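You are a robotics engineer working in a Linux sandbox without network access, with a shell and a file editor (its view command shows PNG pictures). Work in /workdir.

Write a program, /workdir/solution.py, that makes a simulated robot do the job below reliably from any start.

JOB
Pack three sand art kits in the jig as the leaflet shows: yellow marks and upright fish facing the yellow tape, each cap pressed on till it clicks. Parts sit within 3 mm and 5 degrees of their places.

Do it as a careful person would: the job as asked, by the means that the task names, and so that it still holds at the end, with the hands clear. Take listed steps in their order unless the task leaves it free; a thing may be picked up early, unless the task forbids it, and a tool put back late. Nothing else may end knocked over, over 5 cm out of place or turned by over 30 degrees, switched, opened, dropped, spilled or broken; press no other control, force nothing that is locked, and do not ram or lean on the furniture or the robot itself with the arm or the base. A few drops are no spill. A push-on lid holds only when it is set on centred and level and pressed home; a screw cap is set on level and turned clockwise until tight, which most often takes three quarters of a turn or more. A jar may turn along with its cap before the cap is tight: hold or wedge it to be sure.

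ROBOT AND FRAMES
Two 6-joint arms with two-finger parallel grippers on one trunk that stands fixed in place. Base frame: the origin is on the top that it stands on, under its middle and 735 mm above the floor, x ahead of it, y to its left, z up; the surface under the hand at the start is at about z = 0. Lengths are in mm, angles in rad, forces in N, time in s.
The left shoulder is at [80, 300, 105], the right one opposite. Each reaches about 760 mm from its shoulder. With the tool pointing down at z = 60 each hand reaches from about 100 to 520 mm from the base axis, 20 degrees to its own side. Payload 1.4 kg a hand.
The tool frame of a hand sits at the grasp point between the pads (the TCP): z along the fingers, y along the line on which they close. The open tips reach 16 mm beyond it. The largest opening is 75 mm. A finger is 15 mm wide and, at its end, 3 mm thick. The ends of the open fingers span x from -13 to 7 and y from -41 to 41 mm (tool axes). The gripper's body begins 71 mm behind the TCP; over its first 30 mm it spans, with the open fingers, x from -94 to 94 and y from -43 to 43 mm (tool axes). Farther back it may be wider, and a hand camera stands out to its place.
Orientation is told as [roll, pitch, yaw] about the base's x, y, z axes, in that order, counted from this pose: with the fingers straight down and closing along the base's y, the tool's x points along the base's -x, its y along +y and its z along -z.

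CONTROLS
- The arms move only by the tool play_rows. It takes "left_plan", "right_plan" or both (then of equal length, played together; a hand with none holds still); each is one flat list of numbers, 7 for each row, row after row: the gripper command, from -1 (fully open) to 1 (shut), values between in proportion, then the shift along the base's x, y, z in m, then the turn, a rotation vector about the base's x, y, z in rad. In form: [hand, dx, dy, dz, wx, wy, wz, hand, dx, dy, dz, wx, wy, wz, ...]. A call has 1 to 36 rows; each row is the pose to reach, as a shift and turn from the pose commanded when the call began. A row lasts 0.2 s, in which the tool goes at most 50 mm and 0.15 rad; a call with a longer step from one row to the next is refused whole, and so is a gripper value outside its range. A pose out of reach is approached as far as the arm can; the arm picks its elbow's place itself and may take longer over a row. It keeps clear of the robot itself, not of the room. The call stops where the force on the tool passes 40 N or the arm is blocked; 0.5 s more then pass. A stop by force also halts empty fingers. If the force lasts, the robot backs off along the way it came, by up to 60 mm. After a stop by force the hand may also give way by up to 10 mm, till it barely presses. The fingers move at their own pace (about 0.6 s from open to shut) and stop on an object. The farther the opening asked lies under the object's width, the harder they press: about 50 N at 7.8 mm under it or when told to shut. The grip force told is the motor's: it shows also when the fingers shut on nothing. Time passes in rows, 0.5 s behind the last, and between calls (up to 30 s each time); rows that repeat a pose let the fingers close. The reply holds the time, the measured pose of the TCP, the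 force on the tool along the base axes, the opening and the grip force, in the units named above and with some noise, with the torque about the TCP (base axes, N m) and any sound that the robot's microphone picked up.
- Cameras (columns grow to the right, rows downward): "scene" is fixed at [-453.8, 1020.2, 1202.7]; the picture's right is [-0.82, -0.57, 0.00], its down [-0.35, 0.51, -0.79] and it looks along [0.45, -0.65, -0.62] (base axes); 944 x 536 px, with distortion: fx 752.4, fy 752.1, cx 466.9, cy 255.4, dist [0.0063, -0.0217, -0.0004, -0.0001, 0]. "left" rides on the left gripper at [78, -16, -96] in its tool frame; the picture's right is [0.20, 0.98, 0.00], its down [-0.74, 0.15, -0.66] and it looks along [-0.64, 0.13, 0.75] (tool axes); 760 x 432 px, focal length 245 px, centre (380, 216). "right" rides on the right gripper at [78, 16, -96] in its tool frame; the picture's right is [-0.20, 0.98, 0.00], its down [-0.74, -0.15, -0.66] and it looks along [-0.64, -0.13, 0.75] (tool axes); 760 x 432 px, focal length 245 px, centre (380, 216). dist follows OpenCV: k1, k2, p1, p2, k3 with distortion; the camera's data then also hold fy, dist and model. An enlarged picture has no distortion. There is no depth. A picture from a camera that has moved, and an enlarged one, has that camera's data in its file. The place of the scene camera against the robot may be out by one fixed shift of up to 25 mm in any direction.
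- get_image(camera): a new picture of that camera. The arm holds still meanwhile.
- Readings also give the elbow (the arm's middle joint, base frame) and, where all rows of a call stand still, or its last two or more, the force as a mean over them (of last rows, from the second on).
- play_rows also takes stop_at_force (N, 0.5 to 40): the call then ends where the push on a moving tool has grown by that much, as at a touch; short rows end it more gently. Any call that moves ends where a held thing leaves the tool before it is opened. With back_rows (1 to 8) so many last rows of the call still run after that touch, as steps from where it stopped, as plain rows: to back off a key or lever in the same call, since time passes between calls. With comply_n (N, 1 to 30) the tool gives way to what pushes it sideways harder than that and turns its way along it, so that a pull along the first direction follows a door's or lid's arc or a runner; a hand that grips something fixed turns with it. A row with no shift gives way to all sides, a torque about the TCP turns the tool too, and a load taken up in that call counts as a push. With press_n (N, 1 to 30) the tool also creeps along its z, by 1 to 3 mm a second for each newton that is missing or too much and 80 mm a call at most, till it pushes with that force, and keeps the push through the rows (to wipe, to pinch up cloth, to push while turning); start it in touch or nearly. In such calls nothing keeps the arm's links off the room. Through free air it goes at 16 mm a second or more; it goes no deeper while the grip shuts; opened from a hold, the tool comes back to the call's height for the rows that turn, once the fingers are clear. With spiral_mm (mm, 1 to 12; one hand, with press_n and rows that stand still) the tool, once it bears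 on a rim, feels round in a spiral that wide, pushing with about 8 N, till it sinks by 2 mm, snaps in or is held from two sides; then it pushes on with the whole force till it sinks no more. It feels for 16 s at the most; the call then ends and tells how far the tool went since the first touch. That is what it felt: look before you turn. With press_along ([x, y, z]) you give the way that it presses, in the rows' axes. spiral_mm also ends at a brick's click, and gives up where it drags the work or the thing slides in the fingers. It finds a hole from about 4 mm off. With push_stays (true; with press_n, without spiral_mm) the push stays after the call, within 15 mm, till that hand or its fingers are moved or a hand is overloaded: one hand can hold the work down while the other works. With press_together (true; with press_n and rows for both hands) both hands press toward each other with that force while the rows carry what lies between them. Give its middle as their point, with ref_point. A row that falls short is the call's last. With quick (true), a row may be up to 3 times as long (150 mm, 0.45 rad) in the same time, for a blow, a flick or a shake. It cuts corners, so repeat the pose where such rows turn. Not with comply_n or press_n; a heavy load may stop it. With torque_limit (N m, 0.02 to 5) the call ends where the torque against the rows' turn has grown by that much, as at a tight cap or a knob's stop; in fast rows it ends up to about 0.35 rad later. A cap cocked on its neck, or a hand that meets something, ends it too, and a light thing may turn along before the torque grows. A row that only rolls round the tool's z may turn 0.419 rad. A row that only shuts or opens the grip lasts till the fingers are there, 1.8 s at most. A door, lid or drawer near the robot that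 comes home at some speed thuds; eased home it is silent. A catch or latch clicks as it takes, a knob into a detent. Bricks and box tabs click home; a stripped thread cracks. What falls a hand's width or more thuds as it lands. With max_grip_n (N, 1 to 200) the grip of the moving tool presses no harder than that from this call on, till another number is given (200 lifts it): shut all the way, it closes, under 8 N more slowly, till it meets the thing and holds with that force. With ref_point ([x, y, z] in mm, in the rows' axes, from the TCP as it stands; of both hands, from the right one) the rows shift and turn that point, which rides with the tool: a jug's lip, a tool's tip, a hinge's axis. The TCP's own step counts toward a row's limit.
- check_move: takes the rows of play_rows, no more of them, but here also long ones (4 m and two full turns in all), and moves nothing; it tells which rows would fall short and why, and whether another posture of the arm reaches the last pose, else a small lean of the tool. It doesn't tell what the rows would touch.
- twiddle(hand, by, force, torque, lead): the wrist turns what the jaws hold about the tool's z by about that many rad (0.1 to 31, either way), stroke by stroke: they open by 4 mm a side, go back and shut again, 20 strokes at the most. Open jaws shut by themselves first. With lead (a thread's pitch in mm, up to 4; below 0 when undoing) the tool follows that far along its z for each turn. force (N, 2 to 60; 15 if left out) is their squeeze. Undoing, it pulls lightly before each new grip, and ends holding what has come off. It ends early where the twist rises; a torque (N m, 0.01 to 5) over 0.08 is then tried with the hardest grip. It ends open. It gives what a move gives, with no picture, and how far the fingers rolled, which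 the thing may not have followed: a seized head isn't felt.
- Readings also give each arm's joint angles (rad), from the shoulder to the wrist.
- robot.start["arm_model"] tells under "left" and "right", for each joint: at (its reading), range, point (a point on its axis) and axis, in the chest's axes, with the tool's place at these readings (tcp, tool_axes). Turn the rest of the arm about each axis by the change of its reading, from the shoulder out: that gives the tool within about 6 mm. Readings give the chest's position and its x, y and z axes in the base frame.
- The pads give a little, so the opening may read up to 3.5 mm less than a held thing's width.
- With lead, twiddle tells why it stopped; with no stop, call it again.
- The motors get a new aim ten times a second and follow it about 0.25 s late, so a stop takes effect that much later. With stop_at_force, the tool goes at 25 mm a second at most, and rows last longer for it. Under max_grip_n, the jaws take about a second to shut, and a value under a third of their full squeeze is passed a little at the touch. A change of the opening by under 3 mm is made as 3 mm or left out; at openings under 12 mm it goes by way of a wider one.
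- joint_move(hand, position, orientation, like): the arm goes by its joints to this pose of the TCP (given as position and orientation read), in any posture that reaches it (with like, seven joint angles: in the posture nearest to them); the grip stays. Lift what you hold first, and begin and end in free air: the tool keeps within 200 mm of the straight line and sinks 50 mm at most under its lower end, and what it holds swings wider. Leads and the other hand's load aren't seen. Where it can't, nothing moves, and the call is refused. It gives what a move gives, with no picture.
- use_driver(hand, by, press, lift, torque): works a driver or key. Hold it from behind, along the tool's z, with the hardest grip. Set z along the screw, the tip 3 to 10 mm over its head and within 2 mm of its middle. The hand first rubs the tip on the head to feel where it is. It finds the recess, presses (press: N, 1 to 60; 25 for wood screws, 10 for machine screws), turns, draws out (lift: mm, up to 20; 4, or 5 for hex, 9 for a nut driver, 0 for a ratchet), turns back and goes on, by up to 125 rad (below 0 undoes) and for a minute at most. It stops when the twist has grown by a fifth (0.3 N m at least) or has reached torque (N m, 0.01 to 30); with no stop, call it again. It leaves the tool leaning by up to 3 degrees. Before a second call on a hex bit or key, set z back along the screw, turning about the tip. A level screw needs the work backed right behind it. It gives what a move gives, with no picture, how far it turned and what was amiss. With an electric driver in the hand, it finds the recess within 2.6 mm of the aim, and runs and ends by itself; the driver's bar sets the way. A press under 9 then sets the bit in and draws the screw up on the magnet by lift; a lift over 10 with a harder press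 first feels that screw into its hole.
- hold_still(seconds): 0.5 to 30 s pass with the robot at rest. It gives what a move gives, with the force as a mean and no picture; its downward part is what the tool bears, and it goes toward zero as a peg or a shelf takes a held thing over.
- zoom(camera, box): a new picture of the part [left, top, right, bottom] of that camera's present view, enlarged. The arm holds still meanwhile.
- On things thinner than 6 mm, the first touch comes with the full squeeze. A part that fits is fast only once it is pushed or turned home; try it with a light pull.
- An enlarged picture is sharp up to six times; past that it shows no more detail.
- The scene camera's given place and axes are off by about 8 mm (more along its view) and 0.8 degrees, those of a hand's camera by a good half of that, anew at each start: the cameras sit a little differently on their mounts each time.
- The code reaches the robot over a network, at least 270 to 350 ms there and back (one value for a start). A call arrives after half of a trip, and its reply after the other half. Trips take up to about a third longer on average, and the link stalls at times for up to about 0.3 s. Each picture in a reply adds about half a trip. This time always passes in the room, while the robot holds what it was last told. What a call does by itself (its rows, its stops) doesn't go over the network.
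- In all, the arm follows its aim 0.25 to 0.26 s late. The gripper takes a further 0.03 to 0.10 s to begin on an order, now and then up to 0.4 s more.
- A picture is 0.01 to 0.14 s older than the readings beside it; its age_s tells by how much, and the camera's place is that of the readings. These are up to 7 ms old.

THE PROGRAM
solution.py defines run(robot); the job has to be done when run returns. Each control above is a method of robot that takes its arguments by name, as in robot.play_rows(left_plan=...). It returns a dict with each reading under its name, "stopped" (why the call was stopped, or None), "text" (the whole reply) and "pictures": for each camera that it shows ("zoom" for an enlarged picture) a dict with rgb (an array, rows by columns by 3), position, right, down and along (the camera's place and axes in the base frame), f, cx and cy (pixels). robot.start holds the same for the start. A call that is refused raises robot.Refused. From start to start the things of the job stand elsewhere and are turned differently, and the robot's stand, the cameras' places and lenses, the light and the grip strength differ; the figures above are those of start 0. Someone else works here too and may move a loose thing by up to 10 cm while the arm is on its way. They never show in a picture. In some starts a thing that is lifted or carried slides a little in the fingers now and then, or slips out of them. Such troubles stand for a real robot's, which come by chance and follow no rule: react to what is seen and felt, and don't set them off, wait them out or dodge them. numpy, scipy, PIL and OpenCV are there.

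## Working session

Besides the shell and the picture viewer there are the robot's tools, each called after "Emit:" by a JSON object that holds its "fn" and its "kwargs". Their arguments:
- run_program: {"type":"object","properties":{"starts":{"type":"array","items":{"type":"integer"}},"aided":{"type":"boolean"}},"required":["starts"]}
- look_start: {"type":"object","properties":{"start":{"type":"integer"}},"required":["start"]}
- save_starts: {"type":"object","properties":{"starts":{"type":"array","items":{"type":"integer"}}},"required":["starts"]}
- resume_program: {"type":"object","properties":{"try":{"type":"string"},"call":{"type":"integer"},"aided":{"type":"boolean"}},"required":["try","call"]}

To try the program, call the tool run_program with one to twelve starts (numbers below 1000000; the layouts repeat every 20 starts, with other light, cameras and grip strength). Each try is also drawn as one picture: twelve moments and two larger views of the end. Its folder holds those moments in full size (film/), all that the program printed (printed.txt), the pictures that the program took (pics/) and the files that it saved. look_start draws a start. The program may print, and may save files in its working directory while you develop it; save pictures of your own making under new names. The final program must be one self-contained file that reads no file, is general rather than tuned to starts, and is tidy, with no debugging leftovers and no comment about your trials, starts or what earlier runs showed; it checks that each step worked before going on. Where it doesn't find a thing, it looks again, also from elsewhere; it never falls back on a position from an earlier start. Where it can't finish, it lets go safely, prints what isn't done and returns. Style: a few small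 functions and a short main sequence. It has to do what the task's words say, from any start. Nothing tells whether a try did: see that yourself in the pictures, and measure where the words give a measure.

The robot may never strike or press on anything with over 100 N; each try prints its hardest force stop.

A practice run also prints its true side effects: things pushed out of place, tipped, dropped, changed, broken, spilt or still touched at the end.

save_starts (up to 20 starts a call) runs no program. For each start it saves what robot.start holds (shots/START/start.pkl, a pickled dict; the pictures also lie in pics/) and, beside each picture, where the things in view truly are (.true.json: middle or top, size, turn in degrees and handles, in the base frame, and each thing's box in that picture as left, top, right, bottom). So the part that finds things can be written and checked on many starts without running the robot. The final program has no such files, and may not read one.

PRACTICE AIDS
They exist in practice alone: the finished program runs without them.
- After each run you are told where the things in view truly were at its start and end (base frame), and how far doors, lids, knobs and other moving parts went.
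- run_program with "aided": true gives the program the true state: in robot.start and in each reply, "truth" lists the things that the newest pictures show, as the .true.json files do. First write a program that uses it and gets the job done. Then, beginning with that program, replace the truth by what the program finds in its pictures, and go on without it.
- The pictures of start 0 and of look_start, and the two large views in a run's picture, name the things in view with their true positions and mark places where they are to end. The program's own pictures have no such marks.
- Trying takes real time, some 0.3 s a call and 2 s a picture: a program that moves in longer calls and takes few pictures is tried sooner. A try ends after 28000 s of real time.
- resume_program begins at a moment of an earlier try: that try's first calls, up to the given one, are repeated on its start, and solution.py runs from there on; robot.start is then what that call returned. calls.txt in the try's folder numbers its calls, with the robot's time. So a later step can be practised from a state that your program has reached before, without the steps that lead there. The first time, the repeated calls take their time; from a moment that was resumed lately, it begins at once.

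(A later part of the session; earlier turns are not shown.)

```bash
cd /workdir && ls && wc -l src/*.py && cat src/a_head.py src/b_shapes.py src/c_vision.py
```

```text
__pycache__
an1.py
build.sh
d1.py
d2.py
d3.py
d4.py
dev.py
devtail.py
dry.py
exp2.py
exp3.py
exp4.py
exp_base.py
f1.py
f2.py
f3.py
g1.py
g2.py
g3.py
g4.py
g5.py
g6.py
g7.py
g8.py
g9.py
h1.py
h2.py
h3.py
h4.py
k1.py
kin.py
lg.py
m1.py
m2.py
m3.py
m4.py
m5.py
mock.py
mockall.sh
p1.py
p2.py
p3.py
pic.py
pics
rep.py
runs
sheet.py
shots
solution.py
src
src_old
start0
t1.py
t2.py
v
   73 src/a_head.py
  109 src/b_shapes.py
  213 src/c_vision.py
   42 src/d_kinematics.py
  115 src/e_belief.py
   90 src/f_room.py
  140 src/g_plan.py
  125 src/h_arm.py
   99 src/i_cell.py
   52 src/j_survey.py
  187 src/k_act.py
 1245 total
"""Packs three sand art kits in the jig, in the order of the leaflet.

Lengths are in mm.  A pose is a 4x4 matrix.  A part's own frame stands in the middle of its foot:
x to the right as seen from its front, y to its back, z up.
"""
import functools
import itertools
from collections import namedtuple

import cv2
import numpy as np
from scipy.optimize import linear_sum_assignment
from scipy.spatial.transform import Rotation

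RNG = np.random.default_rng(0)


class Setback(Exception):
    """A step didn't work; the robot takes stock and plans anew."""


# ---------------------------------------------------------------- poses

def shift(x=0.0, y=0.0, z=0.0):
    step = np.stack(np.broadcast_arrays(x, y, z), -1)
    pose = np.tile(np.eye(4), step.shape[:-1] + (1, 1))
    pose[..., :3, 3] = step
    return pose


def turn(axis, degrees):
    pose = np.eye(4)
    pose[:3, :3] = Rotation.from_euler(axis, degrees, degrees=True).as_matrix()
    return pose


def twist(step):
    """The poses for steps of the form [x, y, z, rotation vector]."""
    step = np.asarray(step, float)
    pose = np.zeros(step.shape[:-1] + (4, 4))
    pose[..., :3, :3] = Rotation.from_rotvec(step[..., 3:].reshape(-1, 3)).as_matrix().reshape(step.shape[:-1] + (3, 3))
    pose[..., :3, 3], pose[..., 3, 3] = step[..., :3], 1
    return pose


def untwist(pose):
    return np.concatenate([pose[..., :3, 3], Rotation.from_matrix(pose[..., :3, :3]).as_rotvec()], -1)


def inv(pose):
    return np.linalg.inv(pose)


def dot(a, b):
    return (a * b).sum(-1)


def apply(pose, points):
    return points @ np.swapaxes(pose[..., :3, :3], -1, -2) + pose[..., None, :3, 3]


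def yaw_of(pose):
    return np.degrees(np.arctan2(pose[1, 0], pose[0, 0]))


def spread(frame, mm=1.0, degrees=np.degrees(1)):
    """Six columns: steps of these sizes along and about the axes of a frame."""
    axes, origin = frame[:3, :3], frame[:3, 3]
    steps = np.block([[axes, np.cross(origin, axes.T).T], [np.zeros((3, 3)), axes]])
    return steps * np.r_[np.ones(3) * mm, np.ones(3) * np.radians(degrees)]


HERE, DOWN, UP = np.eye(4), turn('y', 180), np.array([0.0, 0.0, 1.0])


# ---------------------------------------------------------------- shapes

COLOURS = dict(table=(165, 178, 170), brown=(160, 139, 103), pit=(104, 87, 64), tape=(216, 228, 138),
               wood=(174, 162, 128), bar=(158, 136, 104), white=(195, 204, 195), hole=(150, 153, 142),
               red=(196, 94, 96), label=(219, 212, 140), fish=(227, 236, 159), card=(188, 196, 185),
               stick=(239, 228, 183), blister=(201, 209, 199), black=(85, 88, 85))
OPPONENT = np.array([[0.09, 0.09, 0.09], [1, -1, 0], [0.32, 0.32, -0.64]], np.float32).T


class Shape:
    """A thing's faces, each a quadrilateral with a paint, marks along their edges, and the boxes
    (x0, x1, y0, y1, z0, z1) that it fills."""

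    def __init__(self, faces, boxes=None):
        self.faces, self.quads = faces, np.array([quad for quad, _ in faces], float)
        self.paint = np.array([paint for _, paint in faces])
        self.bounds = np.c_[self.quads.min((0, 1)), self.quads.max((0, 1))]
        self.boxes = np.reshape(boxes or self.bounds, (-1, 3, 2))
        ends = {tuple(sorted([tuple(a), tuple(b)])) for quad in self.quads.round(3)
                for a, b in zip(quad, np.roll(quad, 1, 0)) if (a != b).any()}
        marks, steps = [], []
        for a, b in np.array(sorted(ends)):
            count = int(np.linalg.norm(b - a) / 0.6) + 1
            marks.append(a + np.outer(np.arange(count) + 0.5, b - a) / count)
            steps.append(np.tile((b - a) / count, (count, 1)))
        self.marks, self.steps = np.concatenate(marks), np.concatenate(steps)

    def carrying(self, riders):
        return Shape(self.faces + [face for shape, pose in riders for face in placed(shape.faces, pose)]) if riders else self


def ring(x0, x1, y0, y1, z):
    return np.array([[x0, y0, z], [x1, y0, z], [x1, y1, z], [x0, y1, z]], float)


def loft(low, high, paints):
    """The faces between two rings; of a box, these are its front, right, back and left."""
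    paints = itertools.cycle(paints.split())
    return [([low[i - 1], low[i], high[i], high[i - 1]], next(paints)) for i in np.roll(range(len(low)), -1)]


def block(x0, x1, y0, y1, z0, z1, paint, sides=None):
    low, high = ring(x0, x1, y0, y1, z0), ring(x0, x1, y0, y1, z1)
    return loft(low, high, sides or paint) + [(high, paint), (low[::-1], paint)]


def hollow(x, y, length, width, top, depth, bevel, paint, inside):
    """An opening in a top face, with a bevelled mouth."""
    mouth, neck, floor = [ring(x - length / 2 - b, x + length / 2 + b, y - width / 2 - b, y + width / 2 + b, z)
                          for b, z in ((bevel, top), (0, top - bevel), (0, top - depth))]
    return ([(mouth, 'opening'), (floor, inside)] + loft(floor[::-1], neck[::-1], inside)
            + (loft(neck[::-1], mouth[::-1], paint) if bevel else []))


def sticker(x0, x1, y, z0, z1, paint):
    """A patch on a front face."""
    return [([[x0, y, z0], [x1, y, z0], [x1, y, z1], [x0, y, z1]], paint)]


def rod(radius, length, paint):
    angles = np.arange(12) * np.pi / 6
    low = np.c_[radius * np.cos(angles), radius * np.sin(angles), np.zeros(12)]
    high = low + (0, 0, length)
    fans = [[0, i, i + 1, i + 2] for i in range(1, 11, 2)]
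    return loft(low, high, paint) + [(high[fan], paint) for fan in fans] + [(low[fan[::-1]], paint) for fan in fans]


def placed(faces, pose):
    return [(apply(pose, np.array(quad, float)), paint) for quad, paint in faces]


ROWS = (-80, 0, 80)
POCKETS = (-110, 0, 110)
JIG = Shape(block(-167.5, 167.5, -40, 40, 0, 40, 'brown') + sticker(-65.4, 65.4, -40.05, 9.8, 30.6, 'label')
            + [(ring(-160.4, 160.4, -37.15, -24.95, 40.05), 'tape')]
            + [face for x in POCKETS for face in hollow(x, 0, 95.1, 19.95, 40, 29.5, 2.25, 'brown', 'pit')])
RACK = Shape(block(-105, 105, -115, 115, 0, 8.5, 'wood')
             + [face for y in ROWS for face in block(-100, 100, y - 11, y + 11, 8.5, 33.5, 'bar')
                + hollow(-50, y, 88.9, 4.8, 33.5, 21, 0, 'bar', 'pit') + hollow(33, y, 28.9, 8.5, 33.5, 21, 0, 'bar', 'pit')],
             [(-105, 105, -115, 115, 0, 8.5)] + [(-100, 100, y - 11, y + 11, 0, 33.5) for y in ROWS])
TRAY = Shape(block(-114.5, 114.5, -114.5, 114.5, 0, 9, 'wood')
             + [face for y in ROWS for face in block(4, 112, y - 17, y + 17, 9, 25, 'bar')
                + hollow(58, y, 97, 22.4, 25, 14, 0, 'bar', 'pit')],
             [(-114.5, 114.5, -114.5, 114.5, 0, 9)] + [(4, 112, y - 17, y + 17, 0, 25) for y in ROWS])
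CASE = Shape(block(-47, 47, -9.5, 9.5, 0, 89.1, 'white', 'clear white')
             + block(-49, 49, -11.35, 11.35, 89.1, 93.6, 'white') + sticker(-30, 30, -11.4, 89.4, 93.3, 'tape')
             + block(-47, 47, -9.6, 9.6, 93.6, 108, 'white') + hollow(0, 5.6, 87.6, 3.8, 108, 14, 0.7, 'white', 'hole')
             + hollow(-22, -2.73, 28.7, 9.3, 108, 14, 0.7, 'white', 'hole')
             + hollow(28.05, -2.71, 8.3, 9.3, 108, 14, 0.7, 'white', 'hole'))
BOARD = Shape(block(-42.5, 42.5, -1, 1, 0, 117, 'white', 'fish white card white'))
STRIP = Shape(block(-12.5, 12.5, -3, 3, 0, 110, 'blister', 'blister blister card blister'))
STICK = Shape(rod(3, 112, 'stick'))
CAP = Shape(block(-49.5, 49.5, -12, 12, 0, 32.5, 'red') + block(-18, 18, -1.3, 1.3, 32.5, 47.5, 'red')
            + [face for yaw in (0, 180) for face in placed(sticker(-35.1, 35.1, -12.1, 4.9, 27, 'label'), turn('z', yaw))],
            [(-49.5, 49.5, -12, 12, 0, 32.5), (-18, 18, -1.3, 1.3, 0, 47.5)])
LINK = Shape(block(-38, 38, -38, 38, -30, 290, 'clear'))


@functools.cache
def fingers(gap):
    """The gripper in its tool frame, as the hand's camera sees it."""
    rings = [np.array([[far, 0, z], [near, 0, z], [near, thick, z], [far, min(thick, 4), z]]) for z, near, far, thick
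             in ((-63, 7.5, -75, 25), (-45, 7.5, -48.9, 20.05), (-10.6, 7.15, -26.2, 6.33), (16, 6.05, -6.25, 2.66))]
    faces = placed(loft(*rings[:2], 'clear') + loft(*rings[1:3], 'black') + loft(*rings[2:], 'black')
                   + [(rings[3], 'black')], shift(y=gap / 2))
    return Shape(faces + [(quad[::-1] * (1, -1, 1), paint) for quad, paint in faces]
                 + block(-94, 15, -43, 43, -100, -63, 'clear') + block(-80, -8, -36, 36, -260, -100, 'clear'))


# ---------------------------------------------------------------- seeing

Fit = namedtuple('Fit', 'merit count share pose weight pull')


class View:
    """A picture and the pose of its camera."""

    def __init__(self, picture, camera=None):
        self.camera, self.pose = camera, np.eye(4)
        axes = np.stack([picture['right'], picture['down'], picture['along']], 1)
        self.pose[:3, :3], self.pose[:3, 3] = Rotation.from_matrix(axes).as_matrix(), picture['position']
        self.f, self.centre = picture['f'], np.array([picture['cx'], picture['cy']]) - 0.5
        self.rgb = picture['rgb'].astype(np.float32)
        self.size = np.array(self.rgb.shape[1::-1])
        self.blurs = {}

    def pixels(self, points):
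        """Where points, given in the camera's frame, lie in the picture."""
        return points[..., :2] / np.maximum(points[..., 2:], 1.0) * self.f + self.centre

    def rays(self, pixels):
        return np.c_[(pixels - self.centre) / self.f, np.ones(len(pixels))]

    def shows(self, points):
        pixels = self.pixels(points)
        return (points[..., 2] > 15) & np.all((pixels > 3) & (pixels < self.size - 4), -1)

    def sample(self, pixels, blur, log=False):
        if (blur, log) not in self.blurs:
            soft = cv2.GaussianBlur(self.rgb, (0, 0), blur)
            self.blurs[blur, log] = tone(soft) if log else soft
        return cv2.remap(self.blurs[blur, log], pixels.astype(np.float32), None, cv2.INTER_LINEAR,
                         borderMode=cv2.BORDER_REPLICATE)


def tone(rgb):
    """Brightness and two hues, whose differences depend on neither exposure nor colour cast.
    Brightness counts for little, as shadows change it."""
    return np.log(rgb + np.float32(12)) @ OPPONENT


class Backdrop:
    """What a camera should see round some rays, of things that stand on the table."""

    def __init__(self, things, camera, rays, margin):
        quads = np.concatenate([apply(inv(camera) @ pose, shape.quads) for shape, pose in things])
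        paint = np.concatenate([shape.paint for shape, _ in things])
        normal = np.cross(quads[:, 2] - quads[:, 0], quads[:, 3] - quads[:, 1])
        normal /= np.linalg.norm(normal, axis=1, keepdims=True)
        offset = dot(normal, quads[:, 0])
        seen = (offset < 0) & (quads[..., 2].max(1) > 0)
        seen &= (quads[..., :2] > quads[..., 2:] * (rays[:, :2].min(0) - margin)).any(1).all(1)
        seen &= (quads[..., :2] < quads[..., 2:] * (rays[:, :2].max(0) + margin)).any(1).all(1)
        self.sides = np.cross(np.roll(quads, -1, 1), quads)[seen].transpose(1, 2, 0).astype(np.float32)
        self.normal, self.offset = normal[seen].astype(np.float32), offset[seen].astype(np.float32)
        self.opening = paint[seen] == 'opening'
        light = np.where(paint[seen] == 'black', 1, 0.79 + 0.21 * np.maximum(normal[seen] @ camera[2, :3], 0))
        colours = np.array([COLOURS.get(name, (np.nan,) * 3) for name in paint[seen]]).reshape(-1, 3)
        self.tones = tone(np.vstack([colours * light[:, None], COLOURS['table']]))

    def cast(self, rays):
        """The depth and the tone that each ray meets; the tone is NaN where it can't be foretold."""
        rays = rays.astype(np.float32)
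        within = np.all([rays @ side >= 0 for side in self.sides], 0)
        depth = np.where(within, self.offset / np.minimum(rays @ self.normal.T, -1e-9), np.inf)
        for column in np.flatnonzero(self.opening):
            rows = np.flatnonzero(within[:, column])
            level = depth[rows, column, None]
            depth[rows] = np.where((depth[rows] > level - 0.01) & (depth[rows] < level + 0.01), np.inf, depth[rows])
        depth = np.c_[depth, np.full(len(rays), 1e9)]
        return depth.min(1), self.tones[depth.argmin(1)]


def in_sight(view, shape, pose, others):
    """The share of a thing that is in the picture and not behind other things."""
    points = apply(inv(view.pose) @ pose, shape.marks[::len(shape.marks) // 200 + 1])
    rays = view.rays(view.pixels(points))
    return (view.shows(points) & (Backdrop(others, view.pose, rays, 0).cast(rays)[0] > points[:, 2] - 8)).mean()


def outline(view, shape, pose, others, reach, count):
    """Points on a thing's visible edges: their places in its frame, the normals in the picture and
    the change of tone between `reach` pixels to either side."""
    local = inv(view.pose) @ pose
    points = apply(local, shape.marks)
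    pixels = view.pixels(points)
    step = view.pixels(points + shape.steps @ local[:3, :3].T) - pixels
    length = (np.linalg.norm(step, axis=1) + 1e-9) * view.shows(points)
    pitch = max(3.0, length.sum() / (8 * count))
    chosen = np.flatnonzero(np.diff(np.floor(np.cumsum(length) / pitch), prepend=0))
    if not len(chosen):
        return np.zeros((0, 3)), np.zeros((0, 2)), np.zeros((0, 3))
    rays = view.rays(pixels[chosen])
    backdrop = Backdrop([(shape, pose)] + others, view.pose, rays, (reach + 3) / view.f)
    chosen = chosen[backdrop.cast(rays)[0] > points[chosen, 2] - 0.3]
    normal = step[chosen, ::-1] * (-1, 1) / length[chosen, None]
    ahead, behind, *wide = [backdrop.cast(view.rays(pixels[chosen] + normal * r))[1]
                            for r in (reach, -reach, reach + 3, -reach - 3)]
    change = ahead - behind
    useful = np.flatnonzero((np.linalg.norm(change, axis=1) > 0.025) & np.isfinite(sum(wide)[:, 0]))
    useful = useful[np.unique(np.linspace(0, len(useful) - 1, min(count, len(useful))).astype(int))]
    return shape.marks[chosen[useful]], normal[useful], change[useful].astype(np.float32)


def agreement(view, poses, edges, reach):
    """For each pose, from -1 to 1, how well the picture shows the outline there."""
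    marks, normal, change = edges
    if len(marks) < 8:
        return np.zeros(len(poses))
    local = (inv(view.pose) @ poses).astype(np.float32)
    x, y, z = [local[:, row] @ np.c_[marks, np.ones(len(marks))].T.astype(np.float32) for row in range(3)]
    scale = np.float32(view.f) / np.maximum(z, 1)
    ahead, behind = [view.sample(cv2.merge([x * scale + dx, y * scale + dy]), reach / 2, True)
                     for dx, dy in np.float32([view.centre + normal * r for r in (reach, -reach)]).transpose(0, 2, 1)]
    seen = cv2.split(ahead - behind)
    size = dot(change, change)
    match = 2 * sum(a * b for a, b in zip(seen, change.T)) / (sum(a * a for a in seen) + size + 0.001)
    weight = np.minimum(size, 0.03)
    return match @ weight / weight.sum()


def search(view, shape, guess, others, doubt):
    """Narrows a cloud of poses round a guess down to the one that fits the picture best."""
    marks = outline(view, shape, guess, others, 2, 60)[0]
    if len(marks) < 8:
        return guess
    cloud = RNG.normal(size=(3000, doubt.shape[1]))
    moved = view.pixels(apply(inv(view.pose) @ guess @ twist(cloud[:200] @ doubt.T), marks))
    width = np.median(np.linalg.norm(moved - np.median(moved, 0), axis=2))
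    extent = np.ptp(np.median(moved, 0), axis=0).max()
    reach, best = 2.0 ** np.clip(np.round(np.log2(min(width / 3, extent / 16) + 1e-6)), 1, 4), guess
    while reach >= 2:
        edges = outline(view, shape, best, others, reach, 130)
        for _ in range(3):
            poses = guess @ twist(cloud @ doubt.T)
            score = agreement(view, poses, edges, reach) - 0.003 * dot(cloud, cloud)
            order = np.argsort(-score)[:40]
            best, elite = poses[order[0]], cloud[order]
            pick = RNG.integers(40, size=(3, 700))
            cloud = np.vstack([elite, elite[pick[0]] + RNG.uniform(0, 0.7, (700, 1)) * (elite[pick[1]] - elite[pick[2]])
                               + RNG.normal(size=(700, cloud.shape[1])) * 0.25 * reach / max(width, reach)])
        reach /= 2
    return best


def edge_offsets(view, pose, edges):
    """For each outline point: how it moves across the edge with the pose, and the places and
    strengths of the like edges that the picture shows near it."""
    marks, normal, change = edges
    local = inv(view.pose) @ pose
    pixels = view.pixels(apply(local, marks))
    moved = view.pixels(apply(local @ twist(np.diag([1e-2] * 3 + [1e-4] * 3)), marks)) - pixels
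    slope = np.einsum('knc,nc->nk', moved, normal) / ([1e-2] * 3 + [1e-4] * 3)
    across = np.arange(-7, 7.1, 0.5)
    line = pixels[:, None] + across[:, None] * normal[:, None]
    profile = sum(view.sample(line + k * normal[:, None, ::-1] * (-1, 1), 0.8) for k in (-2, 0, 2)) / 3
    rise = np.gradient(profile, 0.5, axis=1) / (profile.mean(1, keepdims=True) + 12) @ OPPONENT
    size = np.linalg.norm(change, axis=1, keepdims=True)
    rise = np.einsum('nsc,nc->ns', rise, change / size)
    before, here, after = rise[:, :-2], rise[:, 1:-1], rise[:, 2:]
    peak = (here > before) & (here >= after) & (here > 0.002)
    place = across[1:-1] + 0.25 * (after - before) / np.maximum(2 * here - before - after, 1e-6)
    return slope, np.where(peak, place, 99), np.where(peak, here ** 2 / (here ** 2 + 0.012 ** 2 + (0.1 * size) ** 2), 0)


def refine(view, shape, guess, pose, others, doubt):
    """Fits a thing's edges to a fraction of a pixel, weighed against the guess and its doubt.  Also gives
    what the picture alone tells of the step from the guess: an information matrix and vector."""
    prior = inv(doubt @ doubt.T + np.diag([1e-6] * 3 + [1e-10] * 3))
    weight, pull = np.zeros((6, 6)), np.zeros(6)
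    for widths in ((2.5, 2, 1.5, 1.2), (1.5, 1.2, 1, 0.8, 0.8)):
        edges = outline(view, shape, pose, others, 1, 400)
        if not len(edges[0]):
            break
        slope, place, strength = edge_offsets(view, pose, edges)
        away, step = untwist(inv(guess) @ pose), np.zeros(6)
        for width in np.repeat(widths, 2):
            share = strength * np.exp(-0.5 * ((place - (slope @ step)[:, None]) / width) ** 2)
            total = share.sum(1) + 1e-9
            aim, trust = (share * place).sum(1) / total, total / (total + 0.15) / 2.5 ** 2
            weight, pull = slope.T * trust @ slope, slope.T @ (trust * (aim + slope @ away))
            step = np.linalg.solve(weight + prior, pull) - away
        pose = pose @ twist(step)
    return pose, weight, pull


def fit(view, shape, riders, guess, others, doubt):
    """A thing's pose in a picture, with the things that ride on it as a help."""
    whole = shape.carrying(riders)
    start = search(view, whole, guess, others, doubt)
    carried = [(rider, start @ local) for rider, local in riders]
    pose, weight, pull = refine(view, shape, guess, start, others + carried, doubt)
    edges = outline(view, whole, pose, others, 2, 300)
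    return Fit(agreement(view, pose[None], edges, 2)[0], len(edges[0]), in_sight(view, whole, pose, others), pose, weight, pull)


def hunt(view, shape, rests, area):
    """The likeliest poses of a thing that lies somewhere in an area (x0, x1, y0, y1), turned any way."""
    size, found = np.ptp(shape.bounds, axis=1).max(), []
    xs, ys = [np.arange(low + (high - low) % size / 2, high + 1, size) for low, high in np.reshape(area, (2, 2))]
    cloud = twist(RNG.uniform(-0.5, 0.5, (2500, 6)) * (size, size, 0, 0, 0, np.radians(30)))
    for x, y, yaw, rest in itertools.product(xs, ys, range(0, 360, 30), rests):
        middle = apply(inv(view.pose), np.array([[x, y, 0]]))
        if view.shows(middle)[0]:
            reach = max(2, round(size / 30 * view.f / middle[0, 2]))
            local = turn('z', yaw) @ rest
            poses = shift(x, y) @ cloud @ local
            scores = agreement(view, poses, outline(view, shape, shift(x, y) @ local, [], reach, 50), reach)
            found.append((scores.max(), poses[scores.argmax()]))
    return [pose for _, pose in sorted(found, key=lambda pair: -pair[0])[:10]]
```

```bash
cd /workdir && cat src/d_kinematics.py src/e_belief.py src/f_room.py src/g_plan.py
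```

```text
# ---------------------------------------------------------------- kinematics

UPPER_ARM, FOREARM, ELBOW_BEND = 264.0, 252.25, 1.811
LOWER = np.array([-2.58, -1.536, 0.035, -1.536, -1.536, -2.059])
UPPER = np.array([2.58, 2.059, 3.054, 1.536, 1.536, 2.059])


def forward(base, joints):
    """The tool's pose for joint angles, and each joint's place and axis."""
    swing, shoulder, elbow, wrist, side, roll = np.moveaxis(joints, -1, 0)[..., None]
    out = np.concatenate([np.cos(swing), np.sin(swing), 0 * swing], -1)
    across = np.cross(UP, out)
    rise, pitch = ELBOW_BEND - shoulder - elbow, np.pi - shoulder - elbow - wrist
    link, zero = out * np.sin(pitch) - UP * np.cos(pitch), -out * np.cos(pitch) - UP * np.sin(pitch)
    z = link * np.cos(side) + across * np.sin(side)
    x = zero * np.cos(roll) + np.cross(z, zero) * np.sin(roll)
    places = np.cumsum([base + 0 * out, 20 * out, UPPER_ARM * (out * np.sin(shoulder) + UP * np.cos(shoulder)),
                        FOREARM * (out * np.cos(rise) + UP * np.sin(rise)), 74 * link, 40 * z], 0)
    pose = np.zeros(out.shape[:-1] + (4, 4))
    pose[..., :3, :], pose[..., 3, 3] = np.stack([x, np.cross(z, x), z, places[4] + 44 * x + 166.4 * z], -1), 1
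    axes = [UP + 0 * out, across, across, across, np.cross(link, across), z]
    return pose, np.moveaxis(places, 0, -2), np.stack(axes, -2)


def inverse(base, pose):
    """The joint angles for a pose of the tool, and how far (rad) the arm then is from being stretched."""
    x, z = pose[..., :3, 0], pose[..., :3, 2]
    centre = pose[..., :3, 3] - 44 * x - 166.4 * z - base
    swing = np.arctan2(centre[..., 1], centre[..., 0])
    out = np.stack([np.cos(swing), np.sin(swing), 0 * swing], -1)
    pitch, side = np.arctan2(dot(z, out), -z[..., 2]), np.arcsin(np.clip(dot(z, np.cross(UP, out)), -1, 1))
    far, high = dot(centre, out) - 20 - 74 * np.sin(pitch), centre[..., 2] + 74 * np.cos(pitch)
    span = np.hypot(far, high)
    bend = np.arccos(np.clip((span ** 2 - UPPER_ARM ** 2 - FOREARM ** 2) / (2 * UPPER_ARM * FOREARM), -1, 1))
    shoulder = np.arctan2(far, high) - np.arctan2(FOREARM * np.sin(bend), UPPER_ARM + FOREARM * np.cos(bend))
    elbow = bend + ELBOW_BEND - np.pi / 2
    zero = -out * np.cos(pitch)[..., None] - UP * np.sin(pitch)[..., None]
    roll = np.arctan2(dot(x, np.cross(z, zero)), dot(x, zero))
    joints = np.stack([swing, shoulder, elbow, np.pi - pitch - shoulder - elbow, side, roll], -1)
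    return joints, (UPPER_ARM + FOREARM - span) / 200


# ---------------------------------------------------------------- what is where

class Belief:
    """One Kalman filter over the poses of all frames: things, arms and cameras."""

    def __init__(self):
        self.frames, self.cov = [], np.zeros((0, 0))

    def slope(self, thing, viewer):
        """How a frame, as seen from another, moves along its own axes with each unknown."""
        slope = np.zeros((6, len(self.cov)))
        for frame, sign in ((thing, 1), (viewer, -1)):
            while frame:
                slope[:, frame.index] += sign * frame.screws()
                frame = frame.parent
        return spread(inv(thing.world())) @ slope

    def doubt(self, thing, viewer):
        slope = self.slope(thing, viewer)
        return np.linalg.cholesky(slope @ self.cov @ slope.T + np.diag([1e-4] * 3 + [1e-8] * 3))

    def learn(self, thing, viewer, found):
        """Takes in a fit; however sharp the picture, it is trusted to 0.25 mm and 0.2 degrees at best."""
        slope, floor = self.slope(thing, viewer), spread(HERE, 0.25, 0.2) ** 2
        shared = self.cov @ slope.T
        gain = shared @ inv(np.eye(6) + found.weight @ (slope @ shared + floor))
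        self.cov = self.cov - gain @ found.weight @ shared.T
        self.cov = (self.cov + self.cov.T) / 2
        step = gain @ found.pull
        for frame in self.frames:
            frame.nudge(step[frame.index])


class Frame:
    """A pose on a parent frame, with six unknowns in the belief."""

    def __init__(self, belief, parent, local, doubt):
        self.belief, self.index = belief, slice(len(belief.cov), len(belief.cov) + 6)
        belief.frames.append(self)
        belief.cov = np.pad(belief.cov, (0, 6))
        self.put(parent, local, doubt)

    def put(self, parent, local, doubt):
        self.parent, self.local = parent, local
        self.belief.cov[self.index] = self.belief.cov[:, self.index] = 0
        self.loosen(doubt)

    def loosen(self, doubt):
        self.belief.cov[self.index, self.index] += doubt @ doubt.T

    def fade(self, keep, doubt):
        """Lets an error that doesn't last give way to a new one."""
        self.local = twist(untwist(self.local) * keep)
        self.belief.cov[self.index] *= keep
        self.belief.cov[:, self.index] *= keep
        self.loosen(doubt * np.sqrt(1 - keep ** 2))

    def rides(self, frame):
        return self.parent is frame or bool(self.parent and self.parent.rides(frame))

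    def world(self):
        return self.parent.world() @ self.local if self.parent else self.local

    def screws(self):
        return spread(self.world())

    def nudge(self, step):
        self.local = self.local @ twist(step)


class Joints(Frame):
    """An arm's six joints; the unknowns are the errors of their readings."""

    def __init__(self, belief, base):
        self.read, self.error = np.zeros(6), np.zeros(6)
        super().__init__(belief, base, None, np.diag(np.radians([1.5, 1.5, 1.5, 2.5, 2.5, 3])))

    def origin(self):
        return self.parent.local[:3, 3]

    def world(self):
        return forward(self.origin(), self.read + self.error)[0]

    def screws(self):
        _, places, axes = forward(self.origin(), self.read + self.error)
        return np.r_[np.cross(places, axes).T, axes.T]

    def nudge(self, step):
        self.error = self.error + step


class Thing(Frame):
    """A frame with a shape.  A part must rise by `depth` to come free, and has a `seat` once it is packed."""

    def __init__(self, belief, shape, parent, local, doubt, depth=0):
        self.shape, self.depth, self.seat = shape, depth, None
        super().__init__(belief, parent, local, doubt)


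class Camera(Frame):
    def __init__(self, belief, robot, name, parent, mount, doubt):
        self.robot, self.name, self.lens = robot, name, View(robot.start['pictures'][name])
        super().__init__(belief, parent, inv(mount) @ self.lens.pose, doubt)

    def picture(self, points=None):
        """A new view; with points, it is enlarged round them."""
        if points is None:
            return View(self.robot.get_image(camera=self.name)['pictures'][self.name], self)
        pixels, size = self.lens.pixels(apply(inv(self.world()), points)), self.lens.size
        half = size / 2 * np.clip(((np.ptp(pixels, axis=0) + 25) / size).max(), 0.25, 0.8)
        middle = np.clip((pixels.min(0) + pixels.max(0)) / 2, half, size - half)
        box = np.r_[middle - half, middle + half].round().astype(int).tolist()
        return View(self.robot.zoom(camera=self.name, box=box)['pictures']['zoom'], self)


# ---------------------------------------------------------------- keeping clear

FINGER_BALLS = np.array([(x, radius, z, radius) for z, radius, row in (
    (13, 3, (-3.5, 3)), (7, 3.2, (-9.5, -3, 3.5)), (0, 4, (-14, -5, 3)), (-9, 5, (-20, -9, 2)), (-20, 6.5, (-27, -13, 1)),
    (-33, 8.5, (-33, -16, -1)), (-48, 11, (-44, -23, -2)), (-68, 13, (-84, -58, -30, 3))) for x in row], float)
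BODY_BALLS = np.array([(x, y, -81, 16) for x in (-82, -56, -28, 0) for y in (-28, 0, 28)]
                      + [(-44, 0, z, 34) for z in (-115, -145, -175)], float)
CAMERA_BALLS = np.array([(83, 15, -102, 19), (58, 11, -112, 11), (36, 7, -118, 11), (12, 3, -124, 11)], float)
HAND_BOXES = np.reshape([(-12, 7, -1, 1, 6, 16), (-22, 7, -4, 4, -6, 6), (-35, 8, -11, 11, -24, -6),
                         (-52, 8, -20, 20, -48, -24), (-96, 16, -26, 26, -98, -48), (-78, -10, -8, 8, -250, -98),
                         (-10, 100, -12, 12, -135, -85)], (-1, 3, 2))


def hand_boxes(gap):
    return HAND_BOXES + np.outer((0, 1, 0), (-1, 1)) * (gap / 2 + 3)


def hand_balls(side, gap):
    """The gripper and its camera as balls (x, y, z, radius) in the tool frame; the fingers come last."""
    finger = FINGER_BALLS + (0, gap / 2, 0, 0)
    return np.vstack([CAMERA_BALLS * (1, -side, 1, 1), BODY_BALLS, finger, finger * (1, -1, 1, 1)])


def part_balls(shape, local):
    """A held part as balls in the tool frame."""
    radius = shape.bounds[1, 1]
    grid = itertools.product(*[np.linspace(low + radius, high - radius, int((high - low) / 18) + 1)
                               for low, high in shape.bounds])
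    return np.array([(*point, radius) for point in apply(local, np.array(list(grid)))])


class Obstacles:
    """Some boxes that stand on the table."""

    def __init__(self, things):
        boxes = np.concatenate([boxes for boxes, _ in things])
        poses = np.concatenate([np.tile(pose, (len(boxes), 1, 1)) for boxes, pose in things])
        self.half = (np.ptp(boxes, axis=2) / 2).astype(np.float32)
        self.into = inv(poses @ shift(*boxes.mean(2).T)).astype(np.float32)

    def distance(self, points):
        """How far each point is from the nearest box; below zero, it's inside."""
        flat = points.reshape(-1, 3).T.astype(np.float32)
        nearest = np.full(flat.shape[1], np.inf, np.float32)
        for into, half in zip(self.into, self.half):
            out = abs(into[:3, :3] @ flat + into[:3, 3:]) - half[:, None]
            nearest = np.minimum(nearest, np.sqrt((np.maximum(out, 0) ** 2).sum(0)) + np.minimum(out.max(0), 0))
        return nearest.reshape(points.shape[:-1])

    def clearance(self, arm, joints, balls):
        """For each posture, the least room round the arm and the balls that its tool carries."""
        tool, places, _ = forward(arm.joints.origin(), joints)
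        links = np.concatenate([places[:, 2:3] + (places[:, 3:4] - places[:, 2:3]) * np.linspace(0, 1, 6)[:, None],
                                places[:, 4:5]], 1)
        carried = apply(tool, balls[:, :3])
        points, radii = np.concatenate([carried, links], 1), np.r_[balls[:, 3], np.full(7, 38)]
        room = np.minimum(self.distance(points), points[..., 2]) - radii
        upper = (places[:, 2:3] - places[:, 1:2]) / UPPER_ARM
        offset = carried - places[:, 1:2]
        own = np.linalg.norm(offset - upper * np.clip(dot(offset, upper), 0, UPPER_ARM)[..., None], axis=2)
        return np.minimum(room.min(1), (own - balls[:, 3] - 42).min(1))


def find_way(start, goal, free):
    """Postures that lead from start to goal and are all free, found by growing a tree from each end."""
    def line(a, b):
        return np.linspace(a, b, int(abs(b - a).max() / 0.03) + 2)

    def grow(tree, aim):
        path = min(tree, key=lambda path: np.linalg.norm((path[-1] - aim) * (2, 2, 2, 1, 1, 1)))
        steps = line(path[-1], aim)
        good = free(steps)
        tree.append(np.vstack([path, steps if good.all() else steps[:good.argmin() * 3 // 4]]))
        return tree[-1]

    trees, aim = [[start[None]], [goal[None]]], goal
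    for attempt in range(600):
        ours = grow(trees[attempt % 2], aim)
        theirs = grow(trees[1 - attempt % 2], ours[-1])
        if np.allclose(ours[-1], theirs[-1]):
            way = np.vstack([ours, theirs[::-1]])[::1 - 2 * (attempt % 2)]
            for _ in range(60 if attempt else 0):
                a, b = np.sort(RNG.integers(-5, len(way) + 5, 2)).clip(0, len(way) - 1)
                if a < b and free(line(way[a], way[b])).all():
                    way = np.vstack([way[:a], line(way[a], way[b]), way[b + 1:]])
            return way
        aim = np.clip(start + (goal - start) * RNG.random() + RNG.normal(size=6) * 0.7, LOWER + 0.1, UPPER - 0.1)
    raise Setback('no free way')


# ---------------------------------------------------------------- choosing grasps

Seat = namedtuple('Seat', 'parent local depth')    # a part rests here, and is free once risen by depth
HOVER, PLAY = 17, 28               # PLAY: the fingers open this much wider than the part


class Kind:
    """A kind of part and the grasps that suit it: poses of the tool in the part's frame."""

    def __init__(self, name, shape, force, tilt, grasps, turns=(0,)):
        self.name, self.shape, self.force, self.tilt = name, shape, force, tilt
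        self.turns = np.array([turn('z', angle) for angle in turns])
        pose, width, cost, sees_foot = map(np.array, zip(*grasps))
        part = Obstacles([(shape.boxes, HERE)])
        body = np.vstack([CAMERA_BALLS * (1, 0, 1, 1), BODY_BALLS])
        fits = (part.distance(apply(pose, body[:, :3])) - body[:, 3]).min(1) > 3
        self.pose, self.width, self.cost, self.sees_foot = pose[fits], width[fits], cost[fits], sees_foot[fits]
        finger = FINGER_BALLS[:, :3] * (1, 0, 1)
        self.lowest = (apply(self.pose, finger)[..., 2] - FINGER_BALLS[:, 3]).min(1)
        backs = np.arange(20, 140, 5)
        gaps = part.distance(apply(self.pose[:, None] @ shift(z=-backs), finger)) - FINGER_BALLS[:, 3]
        self.standoff = backs[(gaps.min(2) > 8).argmax(1)]

    def sink(self, depth):
        """For each grasp, how deep it brings the part into a seat before the fingers must let go."""
        return np.minimum(depth, self.lowest - 17 if depth > 50 else np.full(len(self.pose), np.inf))

    def shares(self):
        """For each two grasps, from 0 to 1, how freely two hands can hold the part with them at once."""
        balls = np.array([hand_balls(0, width + PLAY) for width in self.width])
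        points = np.concatenate([apply(self.pose @ shift(z=-back), balls[..., :3]) for back in (0, 30)], 1)
        room = []
        for pose, width in zip(self.pose, self.width):
            hand = Obstacles([(hand_boxes(width + PLAY), pose)])
            room.append((hand.distance(points) - np.tile(balls[..., 3], 2)).min(1))
        return np.clip(np.minimum(room, np.transpose(room)) / 10, 0, 1)


def upright_grasps(sides, width, half, xs, heights, best_height, cost=0):
    """Grasps from above on an upright part; for placing it, its foot must be in the camera's view."""
    for side, x, z, lean in itertools.product(sides, xs, heights, (-45, -30, -22, -15, -7, 0, 7, 15, 22, 30, 37, 45, 60)):
        pose = shift(x, 0, z) @ turn('y', -lean) @ DOWN
        foot = apply(inv(pose), np.array([[-half, 0, 0]]))[0]
        yield (turn('z', side) @ pose, width, cost + abs(lean - 5) / 200 + abs(x) / 250 + abs(z - best_height) / 250,
               3 < np.degrees(np.arctan2(78 - foot[0], foot[2] + 96)) < 30.5)


def other_grasps(axes, width, points, angles, cost=0.1):
    """Grasps that close along the y of these axes, with the fingertips at these points of the part."""
    for side, point, angle in itertools.product((0, 180), points, angles):
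        yield shift(*point) @ axes @ turn('y', angle) @ turn('z', side) @ DOWN @ shift(z=-16), width, cost, False


FACES, EDGES, HEIGHTS, BELOW = (0, 180), (90, 270), (52, 60, 68, 76, 88, 100), (135, 180, 225)
CASES = Kind('case', CASE, 40, 5, [*upright_grasps(FACES, 23, 47, (-32, -16, 0, 16, 32), (88,), 88),
                                *other_grasps(HERE, 19, [(0, 0, 30)], BELOW),
                                *other_grasps(HERE, 19, [(17, 0, 40)], (90,)),
                                *other_grasps(HERE, 19, [(-17, 0, 40)], (-90,))])
BOARDS = Kind('board', BOARD, 50, 10, [*upright_grasps(FACES, 2, 42, (-30, 0, 30), HEIGHTS, 72),
                                   *other_grasps(HERE, 2, [(0, 0, 26)], BELOW)])
STRIPS = Kind('strip', STRIP, 30, 10, [*upright_grasps(FACES, 6, 12, (0,), HEIGHTS, 72),
                                   *upright_grasps(EDGES, 25, 3, (0,), HEIGHTS, 72, 0.15),
                                   *other_grasps(HERE, 6, [(0, 0, 24)], (160, 180, 200))])
STICKS = Kind('stick', STICK, 40, 10, [*upright_grasps((0,), 6, 3, (0,), HEIGHTS[:5], 72),
                                   *other_grasps(HERE, 6, [(0, 0, 24)], (180,))], range(0, 360, 15))
CAPS = Kind('cap', CAP, 30, 4, [*upright_grasps(FACES, 24, 49, (-32, -16, 0, 16, 32), (28,), 28),
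                             *other_grasps(turn('x', 90), 32.5, [(x, 7, 16.25) for x in (-37, 37)], range(-30, 31, 15)),
                             *other_grasps(turn('x', 90) @ turn('z', 90), 36, [(0, 6, 42)], (-30, -15, 0), 0.2),
                             *other_grasps(HERE, 24, [(24, 0, 16)], (90, 135)),
                             *other_grasps(HERE, 24, [(-24, 0, 16)], (-90, -135))])


def entry(arm, pose, depth, sink, tilt):
    """The pose of a part that is sunk so far in its seat.  At the mouth it leans toward the arm's
    shoulder, which lets the arm reach higher; deeper in, it stands nearly upright."""
    mouth = pose[..., :3, 3] + UP * depth
    axis = np.cross(mouth - arm.joints.origin(), UP)
    angle = np.radians(tilt) * np.interp(sink, (3, 12, 22, 45), (1, 0.65, 0.3, 0.1))
    step = np.zeros(np.broadcast_shapes(axis.shape[:-1], np.shape(sink)) + (6,))
    step[..., :3], step[..., 3:] = mouth, axis / np.linalg.norm(axis, axis=-1, keepdims=True) * angle[..., None]
    return twist(step) @ shift(z=-np.asarray(sink)) @ shift(*np.moveaxis(-pose[..., :3, 3], -1, 0)) @ pose


def ease(arm, kind, pose, depth, obstacles, tilt=0):
    """For each grasp, from 0 to 1, how easily the arm takes or leaves a part at this pose with it;
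    and how the part is best taken to be turned for that."""
    pose, sink = pose @ kind.turns[:, None], kind.sink(depth)
    low, middle, high = [entry(arm, pose, depth, d, tilt) @ kind.pose for d in (sink, np.minimum(sink, 22), -HOVER)]
    back = shift(z=10) @ low if depth > 50 else low @ shift(z=-kind.standoff)
    joints, margin = arm.solve(np.stack([low, back, high, middle]))
    score = np.minimum(margin.min(0) / 0.12, 1.0) * (sink >= min(depth, 18))
    for width in np.unique(kind.width):
        able = (score > 0) & (kind.width == width)
        if able.any():
            room = obstacles.clearance(arm, joints[:3, able].reshape(-1, 6), hand_balls(arm.side, width + PLAY))
            score[able] = np.minimum(score[able], room.reshape(3, -1).min(0) / 5)
    return np.maximum(score.max(0), 0), score.argmax(0)


def best_route(kind, taking, leaving):
    """The chain of (arm, grasp) that best leads from taking a part to leaving it, and its worth.
    Both tables tell how easy that is for each arm and grasp; each further link is a hand-over."""
    def price(table):
        return np.where(table > 0.05, 1 - table, np.inf)

    ahead, links = [price(leaving * kind.sees_foot) + kind.cost], []
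    for _ in range(3):
        totals = price(taking) + np.array(ahead)
        if totals.min() < 0.5 * len(ahead):
            break
        options = price(kind.shares) + ahead[-1][::-1, None] + 0.5
        links.append(options.argmin(2))
        ahead.append(options.min(2) + kind.cost / 2)
    totals = price(taking) + np.array(ahead)
    count, arm, grasp = np.unravel_index(totals.argmin(), totals.shape)
    route = [(arm, grasp)]
    for link in links[:count][::-1]:
        route.append((1 - route[-1][0], link[route[-1]]))
    return totals.min(), route


def meeting(giver, taker, hold, grasp, backs, obstacles):
    """A pose in free air where one arm can hold a part out and the other can take it."""
    poses = shift(*RNG.uniform((150, -150, 200), (400, 150, 480), (5000, 3)).T)
    poses[:, :3, :3] = Rotation.random(len(poses), random_state=RNG).as_matrix()
    for size in (1, 0.6, 0.3, 0):
        solved = [arm.solve(np.stack([poses @ pose, poses @ pose @ shift(z=-back)]))
                  for arm, pose, back in zip((giver, taker), (hold, grasp), backs)]
        score = np.minimum(solved[0][1], solved[1][1]).min(0)
        best = np.argsort(-score)[:60]
        for arm, (joints, _) in zip((giver, taker), solved):
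            room = obstacles.clearance(arm, joints[:, best].reshape(-1, 6), hand_balls(arm.side, 60))
            score[best] = np.minimum(score[best], room.reshape(2, -1).min(0) / 200)
        best = best[np.argsort(-score[best])[:20]]
        steps = RNG.normal(size=(60, 20, 6)) * size * (50, 50, 50, 0.3, 0.3, 0.3)
        poses = np.vstack([poses[best], *(poses[best] @ twist(steps))])
    return poses[0], score[best[0]]
```

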